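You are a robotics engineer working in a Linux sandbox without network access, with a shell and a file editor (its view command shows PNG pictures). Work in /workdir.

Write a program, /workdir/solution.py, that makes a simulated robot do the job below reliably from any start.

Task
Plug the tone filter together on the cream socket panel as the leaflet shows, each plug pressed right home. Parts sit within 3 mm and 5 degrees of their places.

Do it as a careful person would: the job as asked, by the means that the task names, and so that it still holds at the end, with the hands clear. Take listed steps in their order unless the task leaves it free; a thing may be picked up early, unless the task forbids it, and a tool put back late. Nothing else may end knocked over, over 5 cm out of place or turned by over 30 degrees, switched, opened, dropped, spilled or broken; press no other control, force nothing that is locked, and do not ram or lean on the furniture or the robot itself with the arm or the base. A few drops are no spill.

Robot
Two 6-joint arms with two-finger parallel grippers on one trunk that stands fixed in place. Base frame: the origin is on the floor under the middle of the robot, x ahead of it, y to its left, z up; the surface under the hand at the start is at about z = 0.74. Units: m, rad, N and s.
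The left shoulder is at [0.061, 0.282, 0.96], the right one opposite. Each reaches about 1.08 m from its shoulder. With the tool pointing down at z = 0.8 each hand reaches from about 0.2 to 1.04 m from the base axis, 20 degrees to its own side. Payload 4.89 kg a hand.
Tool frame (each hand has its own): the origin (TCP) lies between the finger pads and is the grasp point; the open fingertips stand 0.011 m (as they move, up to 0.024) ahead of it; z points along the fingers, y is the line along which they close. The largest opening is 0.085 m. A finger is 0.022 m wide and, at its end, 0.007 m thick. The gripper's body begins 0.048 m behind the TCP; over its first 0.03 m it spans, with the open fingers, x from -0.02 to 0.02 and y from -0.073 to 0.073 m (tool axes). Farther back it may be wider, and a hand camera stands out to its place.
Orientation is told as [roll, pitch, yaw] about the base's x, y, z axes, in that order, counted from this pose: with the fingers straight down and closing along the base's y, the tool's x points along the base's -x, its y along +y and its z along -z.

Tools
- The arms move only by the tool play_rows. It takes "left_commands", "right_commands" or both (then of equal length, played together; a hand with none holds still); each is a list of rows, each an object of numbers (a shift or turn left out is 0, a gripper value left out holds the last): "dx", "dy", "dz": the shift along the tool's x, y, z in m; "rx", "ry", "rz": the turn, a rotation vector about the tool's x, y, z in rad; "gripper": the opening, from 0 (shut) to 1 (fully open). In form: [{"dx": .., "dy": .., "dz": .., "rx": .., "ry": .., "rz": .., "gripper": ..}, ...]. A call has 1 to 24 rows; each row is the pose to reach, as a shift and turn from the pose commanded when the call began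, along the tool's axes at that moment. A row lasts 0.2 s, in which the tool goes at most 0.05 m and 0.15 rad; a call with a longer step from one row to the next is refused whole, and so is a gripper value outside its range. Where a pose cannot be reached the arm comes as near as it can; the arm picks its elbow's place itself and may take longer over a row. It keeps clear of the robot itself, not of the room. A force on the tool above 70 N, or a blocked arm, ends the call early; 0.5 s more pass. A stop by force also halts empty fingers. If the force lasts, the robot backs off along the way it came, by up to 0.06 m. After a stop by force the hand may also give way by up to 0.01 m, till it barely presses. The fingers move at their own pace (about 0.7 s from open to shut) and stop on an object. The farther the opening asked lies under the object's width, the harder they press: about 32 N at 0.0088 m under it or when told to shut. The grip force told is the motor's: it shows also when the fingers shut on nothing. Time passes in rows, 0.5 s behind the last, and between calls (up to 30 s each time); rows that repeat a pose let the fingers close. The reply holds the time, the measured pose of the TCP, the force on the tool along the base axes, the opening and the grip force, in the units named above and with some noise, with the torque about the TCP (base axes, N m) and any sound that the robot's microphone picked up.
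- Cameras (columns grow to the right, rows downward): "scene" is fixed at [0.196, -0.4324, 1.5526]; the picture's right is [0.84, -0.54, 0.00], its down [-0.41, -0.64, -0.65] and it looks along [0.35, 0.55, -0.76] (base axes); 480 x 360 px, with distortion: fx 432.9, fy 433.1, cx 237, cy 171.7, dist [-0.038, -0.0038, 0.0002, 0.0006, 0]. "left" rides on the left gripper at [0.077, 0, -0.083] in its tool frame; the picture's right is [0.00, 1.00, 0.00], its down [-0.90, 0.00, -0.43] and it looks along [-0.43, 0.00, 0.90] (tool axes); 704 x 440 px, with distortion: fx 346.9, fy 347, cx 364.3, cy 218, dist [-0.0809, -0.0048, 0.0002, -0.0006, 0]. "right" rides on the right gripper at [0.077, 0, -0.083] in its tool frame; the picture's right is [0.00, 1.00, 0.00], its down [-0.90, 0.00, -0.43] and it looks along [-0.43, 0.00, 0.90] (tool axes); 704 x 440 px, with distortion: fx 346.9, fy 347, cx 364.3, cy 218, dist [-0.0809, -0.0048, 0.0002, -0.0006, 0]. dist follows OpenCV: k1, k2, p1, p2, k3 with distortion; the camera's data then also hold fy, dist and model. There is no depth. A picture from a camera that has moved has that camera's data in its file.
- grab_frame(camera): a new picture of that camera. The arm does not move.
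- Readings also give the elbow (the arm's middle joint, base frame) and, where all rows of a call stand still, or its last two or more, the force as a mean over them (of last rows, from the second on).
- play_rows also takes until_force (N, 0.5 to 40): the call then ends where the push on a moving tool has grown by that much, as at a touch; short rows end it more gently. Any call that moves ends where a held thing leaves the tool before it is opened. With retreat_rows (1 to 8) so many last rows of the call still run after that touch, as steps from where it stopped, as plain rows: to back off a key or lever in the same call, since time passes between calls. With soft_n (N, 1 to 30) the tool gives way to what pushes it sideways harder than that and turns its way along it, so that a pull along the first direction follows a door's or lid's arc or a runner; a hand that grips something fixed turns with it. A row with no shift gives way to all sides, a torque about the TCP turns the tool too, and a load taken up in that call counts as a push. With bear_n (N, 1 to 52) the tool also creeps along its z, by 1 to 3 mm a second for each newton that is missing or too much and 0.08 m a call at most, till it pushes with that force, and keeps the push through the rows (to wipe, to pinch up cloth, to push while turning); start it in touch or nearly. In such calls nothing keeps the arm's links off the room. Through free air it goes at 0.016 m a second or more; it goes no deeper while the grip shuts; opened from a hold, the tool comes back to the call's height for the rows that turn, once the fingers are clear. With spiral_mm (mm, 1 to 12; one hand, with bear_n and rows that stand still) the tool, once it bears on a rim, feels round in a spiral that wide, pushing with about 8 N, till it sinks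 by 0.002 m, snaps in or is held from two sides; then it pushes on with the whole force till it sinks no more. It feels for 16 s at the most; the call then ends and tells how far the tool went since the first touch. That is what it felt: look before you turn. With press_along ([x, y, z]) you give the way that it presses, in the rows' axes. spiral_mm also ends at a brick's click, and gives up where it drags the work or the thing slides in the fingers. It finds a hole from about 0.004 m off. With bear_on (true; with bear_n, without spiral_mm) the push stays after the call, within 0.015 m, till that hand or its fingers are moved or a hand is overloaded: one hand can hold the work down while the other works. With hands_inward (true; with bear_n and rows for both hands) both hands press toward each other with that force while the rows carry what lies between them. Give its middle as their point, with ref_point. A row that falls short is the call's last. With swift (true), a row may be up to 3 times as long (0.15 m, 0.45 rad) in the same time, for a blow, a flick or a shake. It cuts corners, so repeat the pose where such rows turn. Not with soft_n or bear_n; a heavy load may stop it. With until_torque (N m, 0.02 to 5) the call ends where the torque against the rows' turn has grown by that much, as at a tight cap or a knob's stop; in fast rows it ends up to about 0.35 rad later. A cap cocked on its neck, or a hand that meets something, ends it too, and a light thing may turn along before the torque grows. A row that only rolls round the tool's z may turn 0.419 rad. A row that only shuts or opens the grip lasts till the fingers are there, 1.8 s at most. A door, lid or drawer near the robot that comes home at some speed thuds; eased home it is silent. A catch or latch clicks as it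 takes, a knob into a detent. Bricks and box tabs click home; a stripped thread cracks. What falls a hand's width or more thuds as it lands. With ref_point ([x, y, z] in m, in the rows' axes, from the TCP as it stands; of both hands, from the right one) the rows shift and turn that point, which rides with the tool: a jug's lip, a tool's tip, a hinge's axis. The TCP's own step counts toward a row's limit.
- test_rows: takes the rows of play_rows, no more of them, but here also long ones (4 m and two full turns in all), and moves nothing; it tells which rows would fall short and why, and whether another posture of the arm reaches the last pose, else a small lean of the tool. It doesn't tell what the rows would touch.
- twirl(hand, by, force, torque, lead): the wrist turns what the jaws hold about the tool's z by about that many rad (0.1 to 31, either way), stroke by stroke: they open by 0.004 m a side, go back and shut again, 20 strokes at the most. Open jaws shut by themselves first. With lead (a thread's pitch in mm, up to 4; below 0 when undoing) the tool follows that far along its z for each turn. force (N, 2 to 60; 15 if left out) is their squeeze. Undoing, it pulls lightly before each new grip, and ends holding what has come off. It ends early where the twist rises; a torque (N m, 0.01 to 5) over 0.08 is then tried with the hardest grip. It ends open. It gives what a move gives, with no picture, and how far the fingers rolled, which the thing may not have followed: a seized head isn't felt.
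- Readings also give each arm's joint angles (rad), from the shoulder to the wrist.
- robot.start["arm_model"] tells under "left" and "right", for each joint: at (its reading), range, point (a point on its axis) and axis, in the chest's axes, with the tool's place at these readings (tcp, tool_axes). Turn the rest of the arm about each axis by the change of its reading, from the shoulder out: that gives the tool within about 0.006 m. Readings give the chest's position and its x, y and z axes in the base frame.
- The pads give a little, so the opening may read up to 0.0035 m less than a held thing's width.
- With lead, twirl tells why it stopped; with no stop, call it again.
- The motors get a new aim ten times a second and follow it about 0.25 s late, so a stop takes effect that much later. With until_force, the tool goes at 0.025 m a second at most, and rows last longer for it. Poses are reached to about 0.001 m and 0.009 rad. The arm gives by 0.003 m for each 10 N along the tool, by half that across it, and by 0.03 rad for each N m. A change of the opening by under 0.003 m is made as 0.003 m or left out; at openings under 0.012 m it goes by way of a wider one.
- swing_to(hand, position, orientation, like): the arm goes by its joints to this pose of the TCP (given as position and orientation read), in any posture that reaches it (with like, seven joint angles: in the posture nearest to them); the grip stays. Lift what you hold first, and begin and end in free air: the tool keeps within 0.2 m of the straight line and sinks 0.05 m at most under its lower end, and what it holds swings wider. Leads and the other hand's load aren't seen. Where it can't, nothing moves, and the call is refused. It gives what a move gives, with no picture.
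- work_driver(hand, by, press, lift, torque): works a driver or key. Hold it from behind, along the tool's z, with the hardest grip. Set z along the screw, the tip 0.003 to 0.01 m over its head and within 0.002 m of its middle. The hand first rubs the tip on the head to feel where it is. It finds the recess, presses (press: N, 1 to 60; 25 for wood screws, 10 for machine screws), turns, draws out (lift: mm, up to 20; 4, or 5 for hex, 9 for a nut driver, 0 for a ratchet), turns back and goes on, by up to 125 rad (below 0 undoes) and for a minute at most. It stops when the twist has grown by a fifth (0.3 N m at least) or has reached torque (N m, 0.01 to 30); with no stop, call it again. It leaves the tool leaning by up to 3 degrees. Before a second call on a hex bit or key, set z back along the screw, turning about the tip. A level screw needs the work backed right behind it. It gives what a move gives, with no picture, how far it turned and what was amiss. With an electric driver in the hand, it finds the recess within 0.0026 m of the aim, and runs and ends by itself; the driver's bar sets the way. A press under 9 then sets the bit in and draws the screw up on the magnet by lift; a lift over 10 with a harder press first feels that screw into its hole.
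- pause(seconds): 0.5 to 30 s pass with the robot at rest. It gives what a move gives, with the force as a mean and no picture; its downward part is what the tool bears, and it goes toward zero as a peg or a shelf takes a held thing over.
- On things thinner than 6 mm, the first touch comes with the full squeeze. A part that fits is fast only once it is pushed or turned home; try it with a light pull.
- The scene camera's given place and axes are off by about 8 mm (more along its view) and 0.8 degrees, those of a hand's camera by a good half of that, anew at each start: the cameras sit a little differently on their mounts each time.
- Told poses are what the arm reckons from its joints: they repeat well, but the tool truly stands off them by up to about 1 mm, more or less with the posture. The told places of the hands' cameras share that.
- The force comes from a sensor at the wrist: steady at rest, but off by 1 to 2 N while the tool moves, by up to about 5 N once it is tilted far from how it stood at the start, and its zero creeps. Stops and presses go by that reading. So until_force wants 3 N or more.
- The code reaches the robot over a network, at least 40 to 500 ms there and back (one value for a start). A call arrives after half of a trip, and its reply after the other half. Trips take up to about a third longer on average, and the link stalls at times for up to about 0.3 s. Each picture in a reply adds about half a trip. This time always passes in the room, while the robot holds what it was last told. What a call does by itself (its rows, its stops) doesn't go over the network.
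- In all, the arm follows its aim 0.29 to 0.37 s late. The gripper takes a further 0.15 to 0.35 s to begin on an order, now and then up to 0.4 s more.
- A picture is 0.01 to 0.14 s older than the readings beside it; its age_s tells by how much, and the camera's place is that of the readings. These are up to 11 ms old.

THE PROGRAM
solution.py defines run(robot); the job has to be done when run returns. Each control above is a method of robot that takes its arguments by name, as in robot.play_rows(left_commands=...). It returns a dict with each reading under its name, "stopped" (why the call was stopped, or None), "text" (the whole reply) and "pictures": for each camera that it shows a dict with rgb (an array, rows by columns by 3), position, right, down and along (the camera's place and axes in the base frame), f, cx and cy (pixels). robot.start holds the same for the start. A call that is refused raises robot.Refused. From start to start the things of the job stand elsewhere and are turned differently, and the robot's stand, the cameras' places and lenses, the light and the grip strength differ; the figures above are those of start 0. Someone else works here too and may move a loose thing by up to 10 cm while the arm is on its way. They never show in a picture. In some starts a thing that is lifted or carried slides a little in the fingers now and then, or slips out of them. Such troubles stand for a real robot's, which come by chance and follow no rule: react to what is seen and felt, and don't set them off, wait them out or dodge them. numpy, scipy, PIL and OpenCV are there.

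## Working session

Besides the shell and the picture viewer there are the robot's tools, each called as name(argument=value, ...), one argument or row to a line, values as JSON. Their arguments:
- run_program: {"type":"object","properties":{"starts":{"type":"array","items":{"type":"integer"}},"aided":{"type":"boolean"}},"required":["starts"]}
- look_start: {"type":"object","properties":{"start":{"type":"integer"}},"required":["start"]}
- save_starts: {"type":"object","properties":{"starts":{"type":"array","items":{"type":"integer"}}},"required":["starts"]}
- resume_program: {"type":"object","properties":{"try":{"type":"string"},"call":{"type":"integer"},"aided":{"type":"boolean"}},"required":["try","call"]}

Start 0 reads:
time: 0.0
left_position: [0.6392, 0.2911, 1.0156]
left_orientation: [0.0, 0.0, 0.0]
left_ft_force: [0.0, 0.0, 0.0]
left_ft_torque: [0.0, 0.0, 0.0]
left_gripper_width: 0.0851
left_gripper_force: 0.0
left_joint angles: [-0.009, 0.244, 0.0, 1.621, 1.868, 1.571, -0.009]
left_elbow: [0.1629, 0.4141, 1.372]
right_position: [0.6014, -0.2774, 1.0846]
right_orientation: [0.0, 0.0, 0.0]
right_ft_force: [0.0, 0.0, 0.0]
right_ft_torque: [0.0, 0.0, 0.0]
right_gripper_width: 0.0851
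right_gripper_force: 0.0
right_joint angles: [0.016, 0.131, 0.0, 1.58, 1.712, 1.571, 0.016]
right_elbow: [0.1152, -0.412, 1.3809]
chest position: [0.0001, 0.0001, 0.96]
chest axes: [[1.0, 0.0, 0.0], [0.0, 1.0, 0.0], [0.0, 0.0, 1.0]]
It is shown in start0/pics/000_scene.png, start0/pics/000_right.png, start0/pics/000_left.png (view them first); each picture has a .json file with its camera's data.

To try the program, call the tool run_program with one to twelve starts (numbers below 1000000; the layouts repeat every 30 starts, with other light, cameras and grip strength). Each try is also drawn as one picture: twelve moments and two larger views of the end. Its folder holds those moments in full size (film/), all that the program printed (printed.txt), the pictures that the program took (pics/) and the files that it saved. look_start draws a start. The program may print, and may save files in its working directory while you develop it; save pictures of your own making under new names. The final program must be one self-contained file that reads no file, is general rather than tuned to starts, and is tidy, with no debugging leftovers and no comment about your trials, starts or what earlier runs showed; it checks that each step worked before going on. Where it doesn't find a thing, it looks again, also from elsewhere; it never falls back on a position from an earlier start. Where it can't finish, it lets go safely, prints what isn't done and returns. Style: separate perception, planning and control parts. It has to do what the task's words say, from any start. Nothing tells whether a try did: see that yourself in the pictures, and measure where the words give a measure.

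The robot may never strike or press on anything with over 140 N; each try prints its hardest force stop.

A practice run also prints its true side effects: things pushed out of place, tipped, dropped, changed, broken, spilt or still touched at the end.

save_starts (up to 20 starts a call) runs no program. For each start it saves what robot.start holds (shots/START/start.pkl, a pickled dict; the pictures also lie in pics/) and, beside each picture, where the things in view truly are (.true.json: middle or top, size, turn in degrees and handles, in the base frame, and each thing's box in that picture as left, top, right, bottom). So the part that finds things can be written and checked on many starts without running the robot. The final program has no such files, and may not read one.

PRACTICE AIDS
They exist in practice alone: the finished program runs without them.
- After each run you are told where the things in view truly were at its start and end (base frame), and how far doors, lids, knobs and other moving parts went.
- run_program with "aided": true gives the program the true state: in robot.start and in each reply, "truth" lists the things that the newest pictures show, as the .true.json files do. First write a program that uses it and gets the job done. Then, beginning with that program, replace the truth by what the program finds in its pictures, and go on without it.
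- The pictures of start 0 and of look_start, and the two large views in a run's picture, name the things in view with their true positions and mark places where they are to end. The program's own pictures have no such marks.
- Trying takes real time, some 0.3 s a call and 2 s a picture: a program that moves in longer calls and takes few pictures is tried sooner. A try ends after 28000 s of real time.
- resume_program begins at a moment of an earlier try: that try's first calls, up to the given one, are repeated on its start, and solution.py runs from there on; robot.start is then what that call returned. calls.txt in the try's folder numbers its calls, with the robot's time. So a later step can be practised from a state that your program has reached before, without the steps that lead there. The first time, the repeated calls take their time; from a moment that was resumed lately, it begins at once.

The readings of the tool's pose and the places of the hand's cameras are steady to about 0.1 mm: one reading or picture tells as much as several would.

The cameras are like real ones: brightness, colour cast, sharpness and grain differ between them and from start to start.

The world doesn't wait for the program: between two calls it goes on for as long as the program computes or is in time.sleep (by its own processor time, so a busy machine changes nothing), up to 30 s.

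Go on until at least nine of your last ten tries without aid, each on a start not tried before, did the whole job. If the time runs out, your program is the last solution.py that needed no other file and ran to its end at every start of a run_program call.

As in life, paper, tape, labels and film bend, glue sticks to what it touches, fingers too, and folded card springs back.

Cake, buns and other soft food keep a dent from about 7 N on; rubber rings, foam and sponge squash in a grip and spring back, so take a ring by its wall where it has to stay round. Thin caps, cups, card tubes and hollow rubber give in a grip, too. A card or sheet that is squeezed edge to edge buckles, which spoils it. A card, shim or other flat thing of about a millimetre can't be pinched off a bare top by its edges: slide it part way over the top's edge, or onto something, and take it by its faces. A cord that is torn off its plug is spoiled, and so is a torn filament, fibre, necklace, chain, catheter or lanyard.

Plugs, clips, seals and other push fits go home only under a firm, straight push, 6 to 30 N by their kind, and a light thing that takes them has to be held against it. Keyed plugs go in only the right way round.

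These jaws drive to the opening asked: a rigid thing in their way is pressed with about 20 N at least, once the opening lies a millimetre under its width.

```bash
cd /workdir; ls -laR . | head -50; cat start0/pics/*.json; nproc; free -g; python3 -c "import cv2, scipy, numpy; print(cv2.__version__, scipy.__version__, numpy.__version__)"; pip list 2>/dev/null
```

```text
.:
total 16
drwxr-xr-x  4 agent agent 4096 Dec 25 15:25 .
drwxr-xr-x 22 root  root  4096 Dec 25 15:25 ..
drwxr-xr-x  2 agent agent 4096 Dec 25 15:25 pics
drwxr-xr-x  3 agent agent 4096 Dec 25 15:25 start0

./pics:
total 8
drwxr-xr-x 2 agent agent 4096 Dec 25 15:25 .
drwxr-xr-x 4 agent agent 4096 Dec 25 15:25 ..

./start0:
total 12
drwxr-xr-x 3 agent agent 4096 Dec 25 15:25 .
drwxr-xr-x 4 agent agent 4096 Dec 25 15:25 ..
drwxr-xr-x 2 agent agent 4096 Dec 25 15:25 pics

./start0/pics:
total 1156
drwxr-xr-x 2 agent agent   4096 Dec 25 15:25 .
drwxr-xr-x 3 agent agent   4096 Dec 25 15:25 ..
-rw-r--r-- 1 agent agent    275 Jan  1  1970 000_left.json
-rw-r--r-- 1 agent agent 424985 Jan  1  1970 000_left.png
-rw-r--r-- 1 agent agent    274 Jan  1  1970 000_right.json
-rw-r--r-- 1 agent agent 426913 Jan  1  1970 000_right.png
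-rw-r--r-- 1 agent agent    275 Jan  1  1970 000_scene.json
-rw-r--r-- 1 agent agent 305383 Jan  1  1970 000_scene.png
{"position": [0.5617, 0.2909, 1.0995], "right": [-0.0005, 1.0, 0.0006], "down": [0.9019, 0.0003, 0.4319], "along": [0.4319, 0.0007, -0.9019], "f": 346.9, "cx": 364.3, "cy": 218.0, "fy": 347.0, "dist": [-0.0809, -0.0048, 0.0002, -0.0006, 0], "model": "radial", "age_s": 0.036}{"position": [0.5248, -0.277, 1.167], "right": [-0.0006, 1.0, 0.0007], "down": [0.9021, 0.0002, 0.4317], "along": [0.4317, 0.0009, -0.9021], "f": 346.9, "cx": 364.3, "cy": 218.0, "fy": 347.0, "dist": [-0.0809, -0.0048, 0.0002, -0.0006, 0], "model": "radial", "age_s": 0.013}{"position": [0.196, -0.4324, 1.5526], "right": [0.8441, -0.5362, 0.0], "down": [-0.4086, -0.6432, -0.6476], "along": [0.3473, 0.5466, -0.762], "f": 432.9, "cx": 237.0, "cy": 171.7, "fy": 433.1, "dist": [-0.038, -0.0038, 0.0002, 0.0006, 0], "model": "radial", "age_s": 0.087}2
               total        used        free      shared  buff/cache   available
Mem:               3           0           3           0           0           3
Swap:              0           0           0
4.12.0 1.16.1 2.3.5
```

View /workdir/start0/pics/000_scene.png

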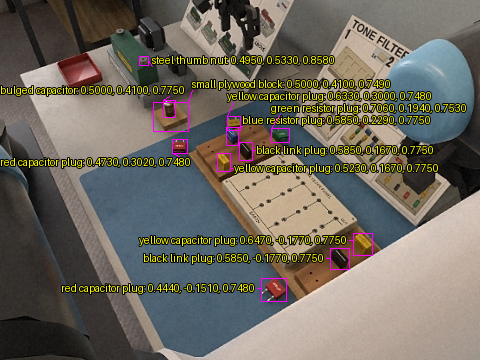

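View /workdir/start0/pics/000_right.png

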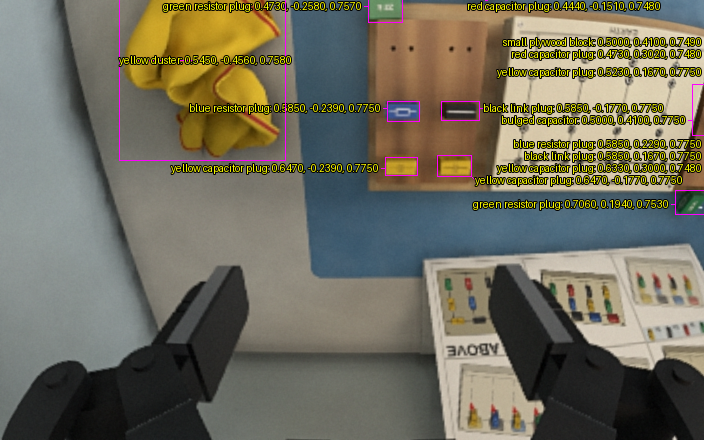

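View /workdir/start0/pics/000_left.png

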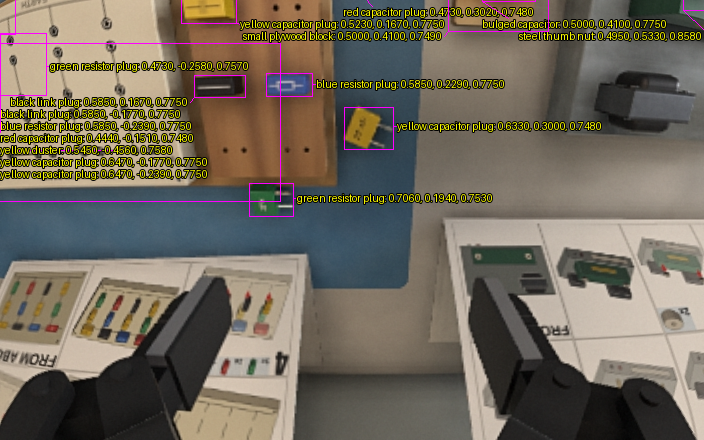

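save_starts(
  starts=[0,1,2,3,4,5,6,7,8,9,10,11,12,13,14,15,16,17,18,19],
)

```text
shots/0: start.pkl, pics/000_scene.true.json, pics/000_right.true.json, pics/000_left.true.json
shots/1: start.pkl, pics/000_scene.true.json, pics/000_right.true.json, pics/000_left.true.json
shots/2: start.pkl, pics/000_scene.true.json, pics/000_right.true.json, pics/000_left.true.json
shots/3: start.pkl, pics/000_scene.true.json, pics/000_right.true.json, pics/000_left.true.json
shots/4: start.pkl, pics/000_scene.true.json, pics/000_right.true.json, pics/000_left.true.json
shots/5: start.pkl, pics/000_scene.true.json, pics/000_right.true.json, pics/000_left.true.json
shots/6: start.pkl, pics/000_scene.true.json, pics/000_right.true.json, pics/000_left.true.json
shots/7: start.pkl, pics/000_scene.true.json, pics/000_right.true.json, pics/000_left.true.json
shots/8: start.pkl, pics/000_scene.true.json, pics/000_right.true.json, pics/000_left.true.json
shots/9: start.pkl, pics/000_scene.true.json, pics/000_right.true.json, pics/000_left.true.json
shots/10: start.pkl, pics/000_scene.true.json, pics/000_right.true.json, pics/000_left.true.json
shots/11: start.pkl, pics/000_scene.true.json, pics/000_right.true.json, pics/000_left.true.json
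shots/12: start.pkl, pics/000_scene.true.json, pics/000_right.true.json, pics/000_left.true.json
shots/13: start.pkl, pics/000_scene.true.json, pics/000_right.true.json, pics/000_left.true.json
shots/14: start.pkl, pics/000_scene.true.json, pics/000_right.true.json, pics/000_left.true.json
shots/15: start.pkl, pics/000_scene.true.json, pics/000_right.true.json, pics/000_left.true.json
shots/16: start.pkl, pics/000_scene.true.json, pics/000_right.true.json, pics/000_left.true.json
shots/17: start.pkl, pics/000_scene.true.json, pics/000_right.true.json, pics/000_left.true.json
shots/18: start.pkl, pics/000_scene.true.json, pics/000_right.true.json, pics/000_left.true.json
shots/19: start.pkl, pics/000_scene.true.json, pics/000_right.true.json, pics/000_left.true.json
```

look_start(
  start=1,
)

```text
time: 0.0
left_position: [0.5612, 0.2209, 1.0777]
left_orientation: [0.0, 0.0, 0.0]
left_ft_force: [0.0, 0.0, 0.0]
left_ft_torque: [0.0, 0.0, 0.0]
left_gripper_width: 0.0851
left_gripper_force: 0.0
left_joint angles: [0.126, 0.084, 0.0, 1.651, 1.735, 1.571, 0.127]
left_elbow: [0.0939, 0.4089, 1.384]
right_position: [0.6632, -0.2726, 1.062]
right_orientation: [0.0, 0.0, -0.002]
right_ft_force: [0.0, 0.0, 0.0]
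right_ft_torque: [0.0, 0.0, 0.0]
right_gripper_width: 0.0851
right_gripper_force: 0.1
right_joint angles: [0.023, 0.284, 0.0, 1.449, 1.735, 1.571, 0.023]
right_elbow: [0.1791, -0.4099, 1.3681]
chest position: [-0.0003, 0.0002, 0.96]
chest axes: [[1.0, 0.0, 0.0], [0.0, 1.0, 0.0], [0.0, 0.0, 1.0]]
pictures: runs/002_start1/pics/000_scene.png, runs/002_start1/pics/000_right.png, runs/002_start1/pics/000_left.png
```

```bash
cd /workdir; ls shots/0 shots/0/pics; cat shots/0/pics/000_scene.true.json; echo; python3 -c "
import pickle
s=pickle.load(open('shots/0/start.pkl','rb'))
for k,v in s.items():
    if k=='pictures':
        for c,p in v.items(): print(c,{a:(b.shape if a=='rgb' else b) for a,b in p.items()})
    else: print(k,v)
"
```

```text
shots/0:
pics
start.pkl

shots/0/pics:
000_left.json
000_left.png
000_left.true.json
000_right.json
000_right.png
000_right.true.json
000_scene.json
000_scene.png
000_scene.true.json
{"time_s": 0.0, "things": [{"name": "red capacitor plug", "centre": [0.473, 0.302, 0.748], "size": [0.034, 0.016, 0.042], "yaw": -33.0, "tilt": 90, "foot_top_z": [0.74, 0.756], "box": [172, 139, 187, 153]}, {"name": "blue resistor plug", "centre": [0.585, 0.229, 0.775], "size": [0.034, 0.016, 0.042], "yaw": -90.0, "tilt": 0, "foot_top_z": [0.754, 0.796], "box": [226, 127, 238, 145]}, {"name": "black link plug", "centre": [0.585, 0.167, 0.775], "size": [0.034, 0.016, 0.042], "yaw": -90.0, "tilt": 0, "foot_top_z": [0.754, 0.796], "box": [239, 142, 252, 160]}, {"name": "yellow capacitor plug", "centre": [0.523, 0.167, 0.775], "size": [0.034, 0.016, 0.042], "yaw": -90.0, "tilt": 0, "foot_top_z": [0.754, 0.796], "box": [217, 153, 230, 171]}, {"name": "green resistor plug", "centre": [0.706, 0.194, 0.753], "size": [0.034, 0.016, 0.042], "yaw": -2.0, "tilt":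 90, "foot_top_z": [0.74, 0.766], "box": [271, 128, 289, 142]}, {"name": "yellow capacitor plug", "centre": [0.633, 0.3, 0.748], "size": [0.034, 0.016, 0.042], "yaw": -22.0, "tilt": 90, "foot_top_z": [0.74, 0.756], "box": [227, 116, 240, 130]}, {"name": "blue resistor plug", "centre": [0.585, -0.239, 0.775], "size": [0.034, 0.016, 0.042], "yaw": -90.0, "tilt": 0, "foot_top_z": [0.754, 0.796]}, {"name": "yellow capacitor plug", "centre": [0.647, -0.177, 0.775], "size": [0.034, 0.016, 0.042], "yaw": -90.0, "tilt": 0, "foot_top_z": [0.754, 0.796], "box": [353, 233, 372, 255]}, {"name": "yellow capacitor plug", "centre": [0.647, -0.239, 0.775], "size": [0.034, 0.016, 0.042], "yaw": -90.0, "tilt": 0, "foot_top_z": [0.754, 0.796]}, {"name": "black link plug", "centre": [0.585, -0.177, 0.775], "size": [0.034, 0.016, 0.042], "yaw": -90.0, "tilt": 0, "foot_top_z": [0.754, 0.796], "box": [330, 248, 349, 269]}, {"name": "red capacitor plug", "centre": [0.444, -0.151, 0.748], "size": [0.034, 0.016, 0.042], "yaw": 95.0, "tilt": 90, "foot_top_z": [0.74, 0.756], "box": [261, 278, 286, 301]}, {"name": "green resistor plug", "centre": [0.473, -0.258, 0.757], "size": [0.034, 0.016, 0.042], "yaw": 91.0, "tilt": 90, "foot_top_z": [0.749, 0.765]}, {"name": "bulged capacitor", "centre": [0.5, 0.41, 0.775], "size": [0.027, 0.027, 0.054], "yaw": -90.0, "tilt": 0, "foot_top_z": [0.748, 0.802], "box": [163, 100, 175, 117]}, {"name": "steel thumb nut", "centre": [0.495, 0.533, 0.858], "size": [0.024, 0.024, 0.014], "yaw": -90.0, "tilt": 0, "foot_top_z": [0.851, 0.865], "box": [139, 56, 148, 65]}, {"name": "small plywood block", "centre": [0.5, 0.41, 0.749], "size": [0.07, 0.07, 0.018], "yaw": -90.0, "tilt": 0, "foot_top_z": [0.74, 0.758], "box": [153, 102, 188, 131]}, {"name": "yellow duster", "centre":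 [0.545, -0.456, 0.758], "corners": [[0.432, -0.469, 0.752], [0.633, -0.507, 0.752], [0.624, -0.389, 0.755], [0.438, -0.383, 0.742]], "top_z": 0.805, "own_corners": [[0.592, -0.43, 0.741], [0.633, -0.507, 0.752], [0.457, -0.463, 0.741], [0.438, -0.383, 0.742]], "lies_open": 0.24}]}
stopped None
text time: 0.0
left_position: [0.6392, 0.2911, 1.0156]
left_orientation: [0.0, 0.0, 0.0]
left_ft_force: [0.0, 0.0, 0.0]
left_ft_torque: [0.0, 0.0, 0.0]
left_gripper_width: 0.0851
left_gripper_force: 0.0
left_joint angles: [-0.009, 0.244, 0.0, 1.621, 1.868, 1.571, -0.009]
left_elbow: [0.1629, 0.4141, 1.372]
right_position: [0.6014, -0.2774, 1.0846]
right_orientation: [0.0, 0.0, 0.0]
right_ft_force: [0.0, 0.0, 0.0]
right_ft_torque: [0.0, 0.0, 0.0]
right_gripper_width: 0.0851
right_gripper_force: 0.0
right_joint angles: [0.016, 0.131, 0.0, 1.58, 1.712, 1.571, 0.016]
right_elbow: [0.1152, -0.412, 1.3809]
chest position: [0.0001, 0.0001, 0.96]
chest axes: [[1.0, 0.0, 0.0], [0.0, 1.0, 0.0], [0.0, 0.0, 1.0]]
time 0.0
left_position [0.6392, 0.2911, 1.0156]
left_orientation [0.0, 0.0, 0.0]
left_ft_force [0.0, 0.0, 0.0]
left_ft_torque [0.0, 0.0, 0.0]
left_gripper_width 0.0851
left_gripper_force 0.0
left_joint angles [-0.009, 0.244, 0.0, 1.621, 1.868, 1.571, -0.009]
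left_elbow [0.1629, 0.4141, 1.372]
right_position [0.6014, -0.2774, 1.0846]
right_orientation [0.0, 0.0, 0.0]
right_ft_force [0.0, 0.0, 0.0]
right_ft_torque [0.0, 0.0, 0.0]
right_gripper_width 0.0851
right_gripper_force 0.0
right_joint angles [0.016, 0.131, 0.0, 1.58, 1.712, 1.571, 0.016]
right_elbow [0.1152, -0.412, 1.3809]
chest position [0.0001, 0.0001, 0.96]
chest axes [[1.0, 0.0, 0.0], [0.0, 1.0, 0.0], [0.0, 0.0, 1.0]]
scene {'position': array([ 0.196 , -0.4324,  1.5526]), 'right': array([ 0.8441, -0.5362,  0.    ]), 'down': array([-0.4086, -0.6432, -0.6476]), 'along': array([ 0.3473,  0.5466, -0.762 ]), 'f': 432.9, 'cx': 237.0, 'cy': 171.7, 'fy': 433.1, 'dist': array([-0.038 , -0.0038,  0.0002,  0.0006,  0.    ]), 'model': 'radial', 'age_s': 0.087, 'rgb': (360, 480, 3)}
right {'position': array([ 0.5248, -0.277 ,  1.167 ]), 'right': array([-6.e-04,  1.e+00,  7.e-04]), 'down': array([9.021e-01, 2.000e-04, 4.317e-01]), 'along': array([ 4.317e-01,  9.000e-04, -9.021e-01]), 'f': 346.9, 'cx': 364.3, 'cy': 218.0, 'fy': 347.0, 'dist': array([-0.0809, -0.0048,  0.0002, -0.0006,  0.    ]), 'model': 'radial', 'age_s': 0.013, 'rgb': (440, 704, 3)}
left {'position': array([0.5617, 0.2909, 1.0995]), 'right': array([-5.e-04,  1.e+00,  6.e-04]), 'down': array([9.019e-01, 3.000e-04, 4.319e-01]), 'along': array([ 4.319e-01,  7.000e-04, -9.019e-01]), 'f': 346.9, 'cx': 364.3, 'cy': 218.0, 'fy': 347.0, 'dist': array([-0.0809, -0.0048,  0.0002, -0.0006,  0.    ]), 'model': 'radial', 'age_s': 0.036, 'rgb': (440, 704, 3)}
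arm_model {'left': {'at': [-0.0089, 0.24504, 0.0, 1.62193, 1.86698, 1.57062, -0.00855], 'range': [[-2.96706, 2.96706], [-1.65806, 1.95477], [0.0, 0.0], [0.03491, 2.86234], [-1.15192, 4.76475], [-2.96706, 2.96706], [-3.05433, 3.05433]], 'point': [[0.06, 0.42, 0.0], [0.0612, 0.282, 0.0], [0.0612, 0.282, 0.0], [0.1632, 0.4139, 0.4123], [0.5381, 0.4172, 0.2979], [0.5392, 0.2902, 0.2979], [0.6392, 0.2911, 0.1979]], 'axis': [[0.0, 0.0, -1.0], [-0.0089, 1.0, 0.0], [0.0, 0.0, 0.0], [-0.0089, 1.0, 0.0], [0.0089, -1.0, 0.0], [1.0, 0.0089, -0.0001], [0.0001, 0.0002, 1.0]], 'slides': [False, False, False, False, False, False, False], 'tcp': [0.6392, 0.2911, 0.0558], 'tool_axes': [[-1.0, -0.0003, 0.0001], [-0.0003, 1.0, -0.0002], [-0.0001, -0.0002, -1.0]]}, 'right': {'at': [0.01588, 0.13107, 0.0, 1.58022, 1.7113, 1.5708, 0.01571], 'range': [[-2.96706, 2.96706], [-1.65806, 1.95477], [0.0, 0.0], [0.03491, 2.86234], [-1.15192, 4.76475], [-2.96706, 2.96706], [-3.05433, 3.05433]], 'point': [[0.06, -0.42, 0.0], [0.0578, -0.282, 0.0], [0.0578, -0.282, 0.0], [0.1155, -0.4121, 0.4214], [0.5035, -0.4059, 0.3665], [0.5015, -0.279, 0.3665], [0.6015, -0.2774, 0.2665]], 'axis': [[0.0, 0.0, 1.0], [-0.0159, 0.9999, 0.0], [0.0, 0.0, 0.0], [-0.0159, 0.9999, 0.0], [0.0159, -0.9999, 0.0], [-0.9999, -0.0159, -0.0001], [0.0001, 0.0, -1.0]], 'slides': [False, False, False, False, False, False, False], 'tcp': [0.6015, -0.2774, 0.1244], 'tool_axes': [[-1.0, -0.0003, -0.0001], [-0.0003, 1.0, 0.0], [0.0001, 0.0, -1.0]]}}
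```

save_starts(
  starts=[20,21,22,23,24,25,26,27,28,29],
)

```text
shots/20: start.pkl, pics/000_scene.true.json, pics/000_right.true.json, pics/000_left.true.json
shots/21: start.pkl, pics/000_scene.true.json, pics/000_right.true.json, pics/000_left.true.json
shots/22: start.pkl, pics/000_scene.true.json, pics/000_right.true.json, pics/000_left.true.json
shots/23: start.pkl, pics/000_scene.true.json, pics/000_right.true.json, pics/000_left.true.json
shots/24: start.pkl, pics/000_scene.true.json, pics/000_right.true.json, pics/000_left.true.json
shots/25: start.pkl, pics/000_scene.true.json, pics/000_right.true.json, pics/000_left.true.json
shots/26: start.pkl, pics/000_scene.true.json, pics/000_right.true.json, pics/000_left.true.json
shots/27: start.pkl, pics/000_scene.true.json, pics/000_right.true.json, pics/000_left.true.json
shots/28: start.pkl, pics/000_scene.true.json, pics/000_right.true.json, pics/000_left.true.json
shots/29: start.pkl, pics/000_scene.true.json, pics/000_right.true.json, pics/000_left.true.json
```

```bash
cd /workdir; mkdir -p tmp; cat > tools_montage.py <<'E'
import pickle,cv2,numpy as np
for g in range(5):
    ims=[]
    for i in range(g*6,g*6+6):
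        s=pickle.load(open(f'shots/{i}/start.pkl','rb'))
        im=cv2.resize(s['pictures']['scene']['rgb'][:,:,::-1],None,fx=1.4,fy=1.4,interpolation=cv2.INTER_CUBIC).copy()
        cv2.putText(im,str(i),(5,25),0,1,(0,255,255),2)
        ims.append(im)
    cv2.imwrite(f'tmp/scene_{g}.png',np.vstack([np.hstack(ims[:3]),np.hstack(ims[3:])]))
E
python3 tools_montage.py; python3 -c "
import json
for i in range(30):
    print('---',i)
    seen=set()
    for c in ['scene','left','right']:
      for t in json.load(open(f'shots/{i}/pics/000_{c}.true.json'))['things']:
        k=(t['name'],tuple(t['centre']))
        if k in seen: continue
        seen.add(k)
        print(t['name'],t['centre'],t.get('yaw'),t.get('tilt'),t.get('foot_top_z'), t.get('size') if 'plug' not in t['name'] else '')
" > tmp/truth.txt; head -120 tmp/truth.txt
```

```text
--- 0
red capacitor plug [0.473, 0.302, 0.748] -33.0 90 [0.74, 0.756] 
blue resistor plug [0.585, 0.229, 0.775] -90.0 0 [0.754, 0.796] 
black link plug [0.585, 0.167, 0.775] -90.0 0 [0.754, 0.796] 
yellow capacitor plug [0.523, 0.167, 0.775] -90.0 0 [0.754, 0.796] 
green resistor plug [0.706, 0.194, 0.753] -2.0 90 [0.74, 0.766] 
yellow capacitor plug [0.633, 0.3, 0.748] -22.0 90 [0.74, 0.756] 
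blue resistor plug [0.585, -0.239, 0.775] -90.0 0 [0.754, 0.796] 
yellow capacitor plug [0.647, -0.177, 0.775] -90.0 0 [0.754, 0.796] 
yellow capacitor plug [0.647, -0.239, 0.775] -90.0 0 [0.754, 0.796] 
black link plug [0.585, -0.177, 0.775] -90.0 0 [0.754, 0.796] 
red capacitor plug [0.444, -0.151, 0.748] 95.0 90 [0.74, 0.756] 
green resistor plug [0.473, -0.258, 0.757] 91.0 90 [0.749, 0.765] 
bulged capacitor [0.5, 0.41, 0.775] -90.0 0 [0.748, 0.802] [0.027, 0.027, 0.054]
steel thumb nut [0.495, 0.533, 0.858] -90.0 0 [0.851, 0.865] [0.024, 0.024, 0.014]
small plywood block [0.5, 0.41, 0.749] -90.0 0 [0.74, 0.758] [0.07, 0.07, 0.018]
yellow duster [0.545, -0.456, 0.758] None None None None
--- 1
red capacitor plug [0.569, 0.239, 0.75] -89.0 96 [0.74, 0.76] 
blue resistor plug [0.711, 0.28, 0.753] -90.0 90 [0.74, 0.765] 
black link plug [0.685, 0.167, 0.775] -90.0 0 [0.754, 0.796] 
yellow capacitor plug [0.623, 0.167, 0.775] -90.0 0 [0.754, 0.796] 
green resistor plug [0.822, 0.191, 0.748] 93.0 90 [0.74, 0.756] 
yellow capacitor plug [0.747, 0.229, 0.775] -90.0 0 [0.754, 0.796] 
blue resistor plug [0.717, -0.3, 0.748] -114.0 90 [0.74, 0.756] 
yellow capacitor plug [0.747, -0.177, 0.775] -90.0 0 [0.754, 0.796] 
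yellow capacitor plug [0.747, -0.239, 0.775] -90.0 0 [0.754, 0.796] 
black link plug [0.685, -0.177, 0.775] -90.0 0 [0.754, 0.796] 
red capacitor plug [0.548, -0.164, 0.748] 83.0 90 [0.74, 0.756] 
green resistor plug [0.651, -0.312, 0.748] 141.0 90 [0.74, 0.756] 
bulged capacitor [0.6, 0.41, 0.775] -90.0 0 [0.748, 0.802] [0.027, 0.027, 0.054]
yellow duster [0.645, -0.456, 0.758] None None None None
small plywood block [0.6, 0.41, 0.749] -90.0 0 [0.74, 0.758] [0.07, 0.07, 0.018]
steel thumb nut [0.595, 0.533, 0.858] -90.0 0 [0.851, 0.865] [0.024, 0.024, 0.014]
--- 2
red capacitor plug [0.52, 0.298, 0.748] 160.0 90 [0.74, 0.756] 
blue resistor plug [0.642, 0.281, 0.753] 91.0 90 [0.74, 0.765] 
black link plug [0.635, 0.167, 0.775] -90.0 0 [0.754, 0.796] 
yellow capacitor plug [0.573, 0.167, 0.775] -90.0 0 [0.754, 0.796] 
green resistor plug [0.761, 0.213, 0.752] 177.0 90 [0.74, 0.765] 
yellow capacitor plug [0.7, 0.281, 0.75] 166.0 95 [0.74, 0.76] 
blue resistor plug [0.635, -0.239, 0.775] -90.0 0 [0.754, 0.796] 
yellow capacitor plug [0.697, -0.177, 0.775] -90.0 0 [0.754, 0.796] 
yellow capacitor plug [0.659, -0.306, 0.748] -139.0 90 [0.74, 0.756] 
black link plug [0.635, -0.177, 0.775] -90.0 0 [0.754, 0.796] 
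red capacitor plug [0.573, -0.177, 0.775] -90.0 0 [0.754, 0.796] 
green resistor plug [0.483, -0.249, 0.748] -116.0 90 [0.74, 0.756] 
yellow duster [0.595, -0.456, 0.758] None None None None
bulged capacitor [0.55, 0.41, 0.775] -90.0 0 [0.748, 0.802] [0.027, 0.027, 0.054]
steel thumb nut [0.545, 0.533, 0.858] -90.0 0 [0.851, 0.865] [0.024, 0.024, 0.014]
small plywood block [0.55, 0.41, 0.749] -90.0 0 [0.74, 0.758] [0.07, 0.07, 0.018]
--- 3
red capacitor plug [0.573, 0.279, 0.775] -90.0 0 [0.754, 0.796] 
blue resistor plug [0.635, 0.279, 0.775] -90.0 0 [0.754, 0.796] 
black link plug [0.635, 0.217, 0.775] -90.0 0 [0.754, 0.796] 
yellow capacitor plug [0.573, 0.217, 0.775] -90.0 0 [0.754, 0.796] 
green resistor plug [0.751, 0.235, 0.75] 95.0 96 [0.74, 0.761] 
yellow capacitor plug [0.666, 0.342, 0.748] -155.0 90 [0.74, 0.756] 
blue resistor plug [0.635, -0.189, 0.775] -90.0 0 [0.754, 0.796] 
yellow capacitor plug [0.697, -0.127, 0.775] -90.0 0 [0.754, 0.796] 
yellow capacitor plug [0.697, -0.189, 0.775] -90.0 0 [0.754, 0.796] 
black link plug [0.635, -0.127, 0.775] -90.0 0 [0.754, 0.796] 
red capacitor plug [0.519, -0.113, 0.75] -95.0 96 [0.74, 0.76] 
green resistor plug [0.573, -0.189, 0.775] -90.0 0 [0.754, 0.796] 
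cream socket panel [0.635, 0.045, 0.766] -90.0 0 [0.749, 0.783] [0.247, 0.19, 0.034]
yellow duster [0.595, -0.406, 0.758] None None None None
plug-in kit board [0.635, 0.045, 0.755] -90.0 0 [0.74, 0.77] 
bulged capacitor [0.55, 0.46, 0.775] -90.0 0 [0.748, 0.802] [0.027, 0.027, 0.054]
--- 4
red capacitor plug [0.547, 0.293, 0.748] -52.0 90 [0.74, 0.756] 
blue resistor plug [0.635, 0.229, 0.775] -90.0 0 [0.754, 0.796] 
black link plug [0.635, 0.167, 0.775] -90.0 0 [0.754, 0.796] 
yellow capacitor plug [0.573, 0.167, 0.775] -90.0 0 [0.754, 0.796] 
green resistor plug [0.754, 0.166, 0.754] 9.0 93 [0.74, 0.768] 
yellow capacitor plug [0.697, 0.229, 0.775] -90.0 0 [0.754, 0.796] 
blue resistor plug [0.588, -0.311, 0.748] 154.0 90 [0.74, 0.756] 
yellow capacitor plug [0.697, -0.177, 0.775] -90.0 0 [0.754, 0.796] 
yellow capacitor plug [0.697, -0.239, 0.775] -90.0 0 [0.754, 0.796] 
black link plug [0.635, -0.177, 0.775] -90.0 0 [0.754, 0.796] 
red capacitor plug [0.492, -0.16, 0.748] 169.0 90 [0.74, 0.756] 
green resistor plug [0.505, -0.255, 0.748] -146.0 90 [0.74, 0.756] 
cream socket panel [0.635, -0.005, 0.766] -90.0 0 [0.749, 0.783] [0.247, 0.19, 0.034]
plug-in kit board [0.635, -0.005, 0.755] -90.0 0 [0.74, 0.77] 
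bulged capacitor [0.55, 0.41, 0.775] -90.0 0 [0.748, 0.802] [0.027, 0.027, 0.054]
steel thumb nut [0.545, 0.533, 0.858] -90.0 0 [0.851, 0.865] [0.024, 0.024, 0.014]
--- 5
red capacitor plug [0.523, 0.179, 0.775] -90.0 0 [0.754, 0.796] 
blue resistor plug [0.585, 0.179, 0.775] -90.0 0 [0.754, 0.796] 
black link plug [0.585, 0.117, 0.775] -90.0 0 [0.754, 0.796] 
yellow capacitor plug [0.523, 0.117, 0.775] -90.0 0 [0.754, 0.796] 
green resistor plug [0.745, 0.099, 0.748] -5.0 90 [0.74, 0.756] 
yellow capacitor plug [0.647, 0.179, 0.775] -90.0 0 [0.754, 0.796] 
blue resistor plug [0.62, -0.339, 0.75] -11.0 95 [0.74, 0.76] 
yellow capacitor plug [0.647, -0.227, 0.775] -90.0 0 [0.754, 0.796] 
yellow capacitor plug [0.647, -0.289, 0.775] -90.0 0 [0.754, 0.796] 
black link plug [0.585, -0.227, 0.775] -90.0 0 [0.754, 0.796] 
red capacitor plug [0.523, -0.227, 0.775] -90.0 0 [0.754, 0.796] 
green resistor plug [0.546, -0.358, 0.748] 179.0 90 [0.74, 0.756] 
cream socket panel [0.585, -0.055, 0.766] -90.0 0 [0.749, 0.783] [0.247, 0.19, 0.034]
bulged capacitor [0.5, 0.36, 0.775] -90.0 0 [0.748, 0.802] [0.027, 0.027, 0.054]
plug-in kit board [0.585, -0.055, 0.755] -90.0 0 [0.74, 0.77] 
small plywood block [0.5, 0.36, 0.749] -90.0 0 [0.74, 0.758] [0.07, 0.07, 0.018]
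--- 6
red capacitor plug [0.432, 0.306, 0.748] -180.0 90 [0.74, 0.756] 
blue resistor plug [0.583, 0.338, 0.748] 95.0 90 [0.74, 0.756] 
black link plug [0.585, 0.217, 0.775] -90.0 0 [0.754, 0.796] 
yellow capacitor plug [0.523, 0.217, 0.775] -90.0 0 [0.754, 0.796] 
green resistor plug [0.647, 0.217, 0.775] -90.0 0 [0.754, 0.796] 
yellow capacitor plug [0.647, 0.279, 0.775] -90.0 0 [0.754, 0.796] 
blue resistor plug [0.585, -0.189, 0.775] -90.0 0 [0.754, 0.796] 
yellow capacitor plug [0.647, -0.127, 0.775] -90.0 0 [0.754, 0.796] 
yellow capacitor plug [0.647, -0.189, 0.775] -90.0 0 [0.754, 0.796] 
black link plug [0.585, -0.127, 0.775] -90.0 0 [0.754, 0.796] 
red capacitor plug [0.523, -0.127, 0.775] -90.0 0 [0.754, 0.796] 
green resistor plug [0.531, -0.266, 0.748] -141.0 90 [0.74, 0.756] 
steel thumb nut [0.495, 0.583, 0.858] -90.0 0 [0.851, 0.865] [0.024, 0.024, 0.014]
bulged capacitor [0.5, 0.46, 0.775] -90.0 0 [0.748, 0.802] [0.027, 0.027, 0.054]
yellow duster [0.545, -0.406, 0.758] None None None None
small plywood block [0.5, 0.46, 0.749] -90.0 0 [0.74, 0.758] [0.07, 0.07, 0.018]
--- 7
```

View /workdir/tmp/scene_0.png

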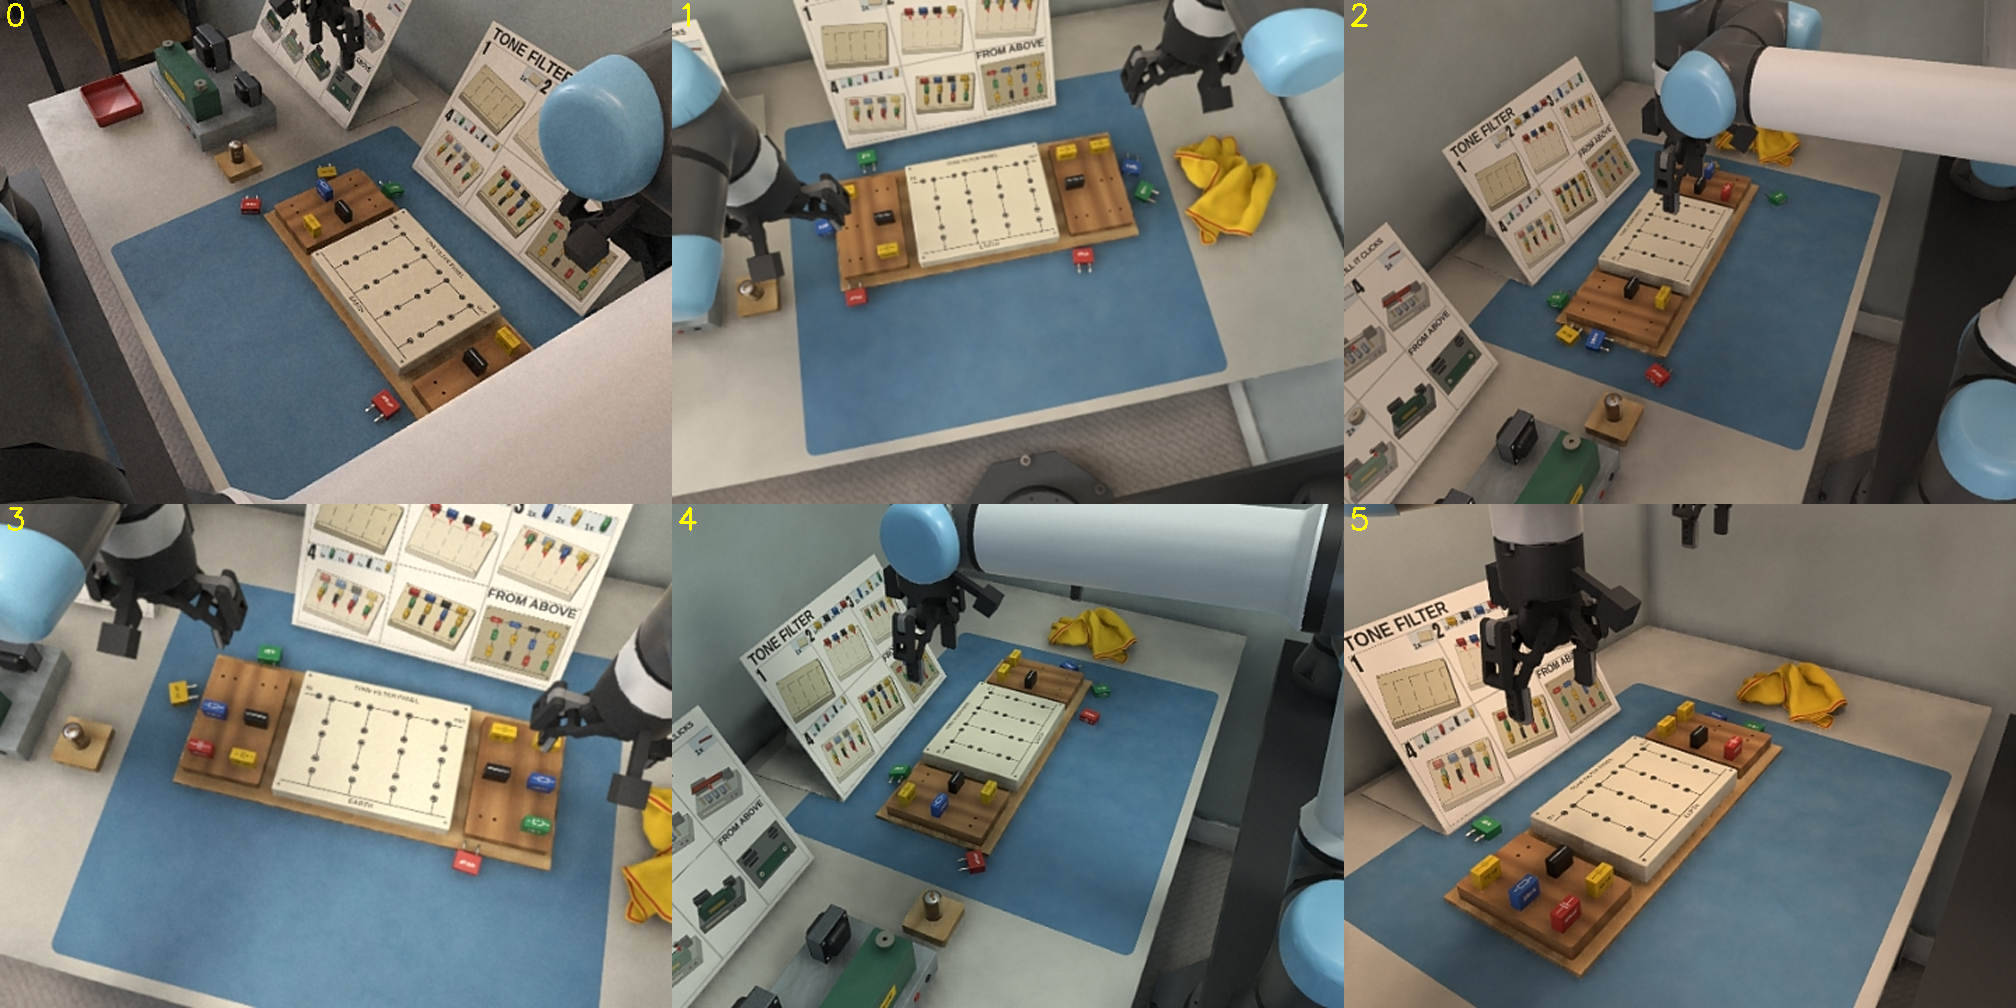

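```bash
cd /workdir; python3 -c "
import json
for i in range(30):
    seen=set(); out=[]; org=None; other=[]
    for c in ['scene','left','right']:
      for t in json.load(open(f'shots/{i}/pics/000_{c}.true.json'))['things']:
        k=(t['name'],tuple(t['centre']))
        if k in seen: continue
        seen.add(k)
        if t['name']=='black link plug' and t['tilt']==0 and org is None: org=(t['centre'][0],t['centre'][1]-0.172,t['yaw'])
        if 'plug' in t['name'] and 'board' not in t['name']: out.append(t)
        else: other.append(t['name'][:6])
    print('---',i,len(out),[round(o,3) for o in org],other)
    for t in out:
      if t['tilt']!=0 or t['yaw']!=-90: print('   ',t['name'][:5],round(t['centre'][0]-org[0],3),round(t['centre'][1]-org[1],3),t['centre'][2],t['yaw'],t['tilt'],t['foot_top_z'])
"
```

```text
--- 0 12 [0.585, -0.005, -90.0] ['bulged', 'steel ', 'small ', 'yellow']
    red c -0.112 0.307 0.748 -33.0 90 [0.74, 0.756]
    green 0.121 0.199 0.753 -2.0 90 [0.74, 0.766]
    yello 0.048 0.305 0.748 -22.0 90 [0.74, 0.756]
    red c -0.141 -0.146 0.748 95.0 90 [0.74, 0.756]
    green -0.112 -0.253 0.757 91.0 90 [0.749, 0.765]
--- 1 12 [0.685, -0.005, -90.0] ['bulged', 'yellow', 'small ', 'steel ']
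    red c -0.116 0.244 0.75 -89.0 96 [0.74, 0.76]
    blue  0.026 0.285 0.753 -90.0 90 [0.74, 0.765]
    green 0.137 0.196 0.748 93.0 90 [0.74, 0.756]
    blue  0.032 -0.295 0.748 -114.0 90 [0.74, 0.756]
    red c -0.137 -0.159 0.748 83.0 90 [0.74, 0.756]
    green -0.034 -0.307 0.748 141.0 90 [0.74, 0.756]
--- 2 12 [0.635, -0.005, -90.0] ['yellow', 'bulged', 'steel ', 'small ']
    red c -0.115 0.303 0.748 160.0 90 [0.74, 0.756]
    blue  0.007 0.286 0.753 91.0 90 [0.74, 0.765]
    green 0.126 0.218 0.752 177.0 90 [0.74, 0.765]
    yello 0.065 0.286 0.75 166.0 95 [0.74, 0.76]
    yello 0.024 -0.301 0.748 -139.0 90 [0.74, 0.756]
    green -0.152 -0.244 0.748 -116.0 90 [0.74, 0.756]
--- 3 12 [0.635, 0.045, -90.0] ['cream ', 'yellow', 'plug-i', 'bulged']
    green 0.116 0.19 0.75 95.0 96 [0.74, 0.761]
    yello 0.031 0.297 0.748 -155.0 90 [0.74, 0.756]
    red c -0.116 -0.158 0.75 -95.0 96 [0.74, 0.76]
--- 4 12 [0.635, -0.005, -90.0] ['cream ', 'plug-i', 'bulged', 'steel ']
    red c -0.088 0.298 0.748 -52.0 90 [0.74, 0.756]
    green 0.119 0.171 0.754 9.0 93 [0.74, 0.768]
    blue  -0.047 -0.306 0.748 154.0 90 [0.74, 0.756]
    red c -0.143 -0.155 0.748 169.0 90 [0.74, 0.756]
    green -0.13 -0.25 0.748 -146.0 90 [0.74, 0.756]
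--- 5 12 [0.585, -0.055, -90.0] ['cream ', 'bulged', 'plug-i', 'small ']
    green 0.16 0.154 0.748 -5.0 90 [0.74, 0.756]
    blue  0.035 -0.284 0.75 -11.0 95 [0.74, 0.76]
    green -0.039 -0.303 0.748 179.0 90 [0.74, 0.756]
--- 6 12 [0.585, 0.045, -90.0] ['steel ', 'bulged', 'yellow', 'small ']
    red c -0.153 0.261 0.748 -180.0 90 [0.74, 0.756]
    blue  -0.002 0.293 0.748 95.0 90 [0.74, 0.756]
    green -0.054 -0.311 0.748 -141.0 90 [0.74, 0.756]
--- 7 12 [0.585, 0.045, -90.0] ['steel ', 'bulged', 'power ', 'small ']
    red c -0.133 0.228 0.748 -126.0 90 [0.74, 0.756]
    blue  0.036 -0.285 0.75 -142.0 95 [0.74, 0.76]
    green -0.029 -0.325 0.748 117.0 90 [0.74, 0.756]
--- 8 12 [0.635, -0.005, -90.0] ['bulged', 'cream ', 'plug-i', 'small ']
    red c -0.056 0.287 0.752 -112.0 90 [0.74, 0.765]
    blue  0.036 0.294 0.748 68.0 90 [0.74, 0.756]
    green 0.161 0.146 0.748 -162.0 90 [0.74, 0.756]
    yello 0.122 0.299 0.748 -16.0 90 [0.74, 0.756]
    blue  -0.008 -0.309 0.748 -163.0 90 [0.74, 0.756]
    red c -0.139 -0.132 0.748 156.0 90 [0.74, 0.756]
    green -0.14 -0.245 0.748 74.0 90 [0.74, 0.756]
--- 9 12 [0.735, 0.045, -90.0] ['yellow', 'cream ', 'bulged', 'plug-i']
    blue  -0.022 0.29 0.748 117.0 90 [0.74, 0.756]
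    green 0.122 0.204 0.753 28.0 90 [0.74, 0.766]
    blue  -0.035 -0.298 0.748 176.0 90 [0.74, 0.756]
    red c -0.134 -0.158 0.748 -45.0 90 [0.74, 0.756]
    green -0.118 -0.236 0.754 -1.0 90 [0.74, 0.767]
--- 10 12 [0.585, 0.045, -90.0] ['bulged', 'steel ', 'small ', 'cream ']
    red c -0.145 0.254 0.748 54.0 90 [0.74, 0.756]
    blue  0.016 0.303 0.748 -38.0 90 [0.74, 0.756]
    blue  0.0 -0.295 0.748 -176.0 90 [0.74, 0.756]
    yello 0.042 -0.291 0.748 81.0 90 [0.74, 0.756]
    red c -0.133 -0.16 0.748 -21.0 90 [0.74, 0.756]
    green -0.072 -0.289 0.748 -76.0 90 [0.74, 0.756]
--- 11 12 [0.585, -0.005, -90.0] ['bulged', 'steel ', 'small ', 'cream ']
    green 0.149 0.13 0.748 -135.0 90 [0.74, 0.756]
    red c -0.139 -0.112 0.748 179.0 90 [0.74, 0.756]
    green -0.125 -0.25 0.75 -49.0 95 [0.74, 0.76]
--- 12 12 [0.585, -0.055, -90.0] ['yellow', 'cream ', 'plug-i', 'tone f']
    red c -0.123 0.242 0.753 -1.0 90 [0.74, 0.766]
    yello 0.053 0.284 0.75 -174.0 95 [0.74, 0.76]
    blue  -0.006 -0.287 0.752 -73.0 90 [0.74, 0.765]
    yello 0.035 -0.285 0.753 55.0 93 [0.74, 0.766]
    red c -0.16 -0.13 0.748 -78.0 90 [0.74, 0.756]
    green -0.161 -0.229 0.748 85.0 90 [0.74, 0.756]
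--- 13 12 [0.635, 0.045, -90.0] ['bulged', 'steel ', 'small ', 'green ']
    blue  0.01 0.283 0.754 -127.0 98 [0.74, 0.768]
    green 0.161 0.132 0.748 -130.0 90 [0.74, 0.756]
    yello 0.052 -0.298 0.748 -117.0 90 [0.74, 0.756]
    green -0.125 -0.245 0.752 9.0 88 [0.739, 0.766]
--- 14 12 [0.635, -0.055, -90.0] ['cream ', 'plug-i', 'bulged', 'small ']
    red c -0.15 0.231 0.748 137.0 90 [0.74, 0.756]
    blue  -0.024 0.294 0.748 132.0 90 [0.74, 0.756]
    blue  -0.035 -0.379 0.748 119.0 90 [0.74, 0.756]
    red c -0.144 -0.111 0.748 -37.0 90 [0.74, 0.756]
    green -0.143 -0.28 0.748 -154.0 90 [0.74, 0.756]
--- 15 12 [0.585, 0.045, -90.0] ['bulged', 'yellow', 'steel ', 'small ']
    blue  -0.012 0.299 0.748 96.0 90 [0.74, 0.756]
    green 0.151 0.172 0.748 -74.0 90 [0.74, 0.756]
    blue  -0.023 -0.301 0.748 -142.0 90 [0.74, 0.756]
    red c -0.134 -0.131 0.748 -46.0 90 [0.74, 0.756]
    green -0.095 -0.298 0.761 9.0 180 [0.74, 0.782]
--- 16 12 [0.685, -0.105, -90.0] ['bulged', 'steel ', 'small ', 'cream ']
    red c -0.075 0.292 0.748 77.0 90 [0.74, 0.756]
    blue  0.005 0.321 0.748 32.0 90 [0.74, 0.756]
    green 0.145 0.183 0.748 -58.0 90 [0.74, 0.756]
    yello 0.032 -0.293 0.748 -6.0 90 [0.74, 0.756]
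    red c -0.156 -0.115 0.748 -31.0 90 [0.74, 0.756]
--- 17 12 [0.585, -0.055, -90.0] ['cream ', 'bulged', 'yellow', 'plug-i']
    red c -0.133 0.258 0.748 153.0 90 [0.74, 0.756]
    blue  0.021 0.288 0.752 -114.0 90 [0.74, 0.765]
    blue  -0.011 -0.302 0.748 -26.0 90 [0.74, 0.756]
    green -0.076 -0.3 0.748 122.0 90 [0.74, 0.756]
--- 18 12 [0.585, -0.105, -90.0] ['cream ', 'plug-i', 'yellow', 'bulged']
    red c -0.149 0.252 0.748 141.0 90 [0.74, 0.756]
    green -0.104 -0.306 0.748 158.0 90 [0.74, 0.756]
--- 19 12 [0.685, 0.045, -90.0] ['bulged', 'small ', 'steel ', 'cream ']
    red c -0.122 0.243 0.753 -8.0 90 [0.74, 0.766]
    blue  0.001 0.3 0.748 125.0 90 [0.74, 0.756]
    green 0.128 0.169 0.748 155.0 90 [0.74, 0.756]
    yello 0.05 0.296 0.748 75.0 90 [0.74, 0.756]
    green -0.032 -0.288 0.748 -92.0 90 [0.74, 0.756]
--- 20 12 [0.585, -0.055, -90.0] ['cream ', 'yellow', 'plug-i', 'bulged']
    red c -0.105 0.306 0.748 -5.0 90 [0.74, 0.756]
    blue  0.0 0.298 0.748 -39.0 90 [0.74, 0.756]
    green -0.143 -0.256 0.748 -70.0 90 [0.74, 0.756]
--- 21 12 [0.735, 0.045, -90.0] ['bulged', 'steel ', 'small ', 'green ']
    green 0.154 0.124 0.748 -106.0 90 [0.74, 0.756]
    yello 0.039 -0.294 0.748 -84.0 90 [0.74, 0.756]
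    green -0.134 -0.249 0.748 -40.0 90 [0.74, 0.756]
--- 22 12 [0.685, -0.105, -90.0] ['bulged', 'steel ', 'small ', 'cream ']
    red c -0.092 0.288 0.75 124.0 94 [0.74, 0.759]
    blue  -0.026 0.301 0.748 -1.0 90 [0.74, 0.756]
    green 0.123 0.206 0.753 -180.0 90 [0.74, 0.765]
    yello 0.04 -0.288 0.752 69.0 90 [0.74, 0.765]
    red c -0.135 -0.141 0.748 100.0 90 [0.74, 0.756]
    green -0.097 -0.287 0.752 -91.0 90 [0.74, 0.765]
--- 23 12 [0.735, -0.105, -90.0] ['steel ', 'bulged', 'small ', 'green ']
    red c -0.147 0.245 0.748 180.0 90 [0.74, 0.756]
    green 0.124 0.172 0.753 1.0 90 [0.74, 0.765]
    yello 0.031 0.3 0.748 65.0 90 [0.74, 0.756]
    yello 0.025 -0.299 0.748 172.0 90 [0.74, 0.756]
    green -0.068 -0.285 0.753 -64.0 94 [0.74, 0.767]
--- 24 12 [0.635, -0.005, -90.0] ['bulged', 'steel ', 'yellow', 'cream ']
    red c -0.053 0.297 0.748 -90.0 90 [0.74, 0.756]
    blue  0.017 0.298 0.748 -47.0 90 [0.74, 0.756]
    green 0.129 0.109 0.748 164.0 90 [0.74, 0.756]
    blue  0.014 -0.305 0.748 -12.0 90 [0.74, 0.756]
    red c -0.123 -0.152 0.753 -4.0 90 [0.74, 0.765]
    green -0.148 -0.286 0.748 111.0 90 [0.74, 0.756]
--- 25 12 [0.635, 0.045, -90.0] ['bulged', 'steel ', 'small ', 'yellow']
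    red c -0.11 0.317 0.748 147.0 90 [0.74, 0.756]
    blue  0.004 0.298 0.748 30.0 90 [0.74, 0.756]
    red c -0.156 -0.101 0.748 -38.0 90 [0.74, 0.756]
--- 26 12 [0.735, 0.045, -90.0] ['bulged', 'yellow', 'steel ', 'small ']
    green 0.132 0.094 0.748 -167.0 90 [0.74, 0.756]
    red c -0.141 -0.087 0.748 11.0 90 [0.74, 0.756]
    green -0.121 -0.253 0.753 -7.0 90 [0.74, 0.766]
--- 27 12 [0.585, -0.055, -90.0] ['steel ', 'bulged', 'yellow', 'small ']
    red c -0.08 0.315 0.748 -95.0 90 [0.74, 0.756]
    blue  0.019 0.308 0.748 -95.0 90 [0.74, 0.756]
    green 0.126 0.209 0.748 19.0 90 [0.74, 0.756]
    yello 0.108 0.278 0.75 142.0 95 [0.74, 0.76]
    red c -0.15 -0.106 0.748 -57.0 90 [0.74, 0.756]
--- 28 12 [0.735, -0.055, -90.0] ['steel ', 'bulged', 'small ', 'cream ']
    red c -0.112 0.322 0.748 -67.0 90 [0.74, 0.756]
    blue  0.012 0.325 0.748 -67.0 90 [0.74, 0.756]
    yello 0.114 0.245 0.75 92.0 96 [0.74, 0.761]
    red c -0.154 -0.13 0.748 -74.0 90 [0.74, 0.756]
    green -0.119 -0.257 0.753 -179.0 90 [0.74, 0.767]
--- 29 12 [0.735, 0.045, -90.0] ['bulged', 'small ', 'steel ', 'cream ']
    red c -0.138 0.271 0.748 178.0 90 [0.74, 0.756]
    blue  0.01 -0.286 0.75 -47.0 95 [0.74, 0.76]
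    yello 0.079 -0.293 0.748 106.0 90 [0.74, 0.756]
    green -0.049 -0.304 0.748 170.0 90 [0.74, 0.756]
```

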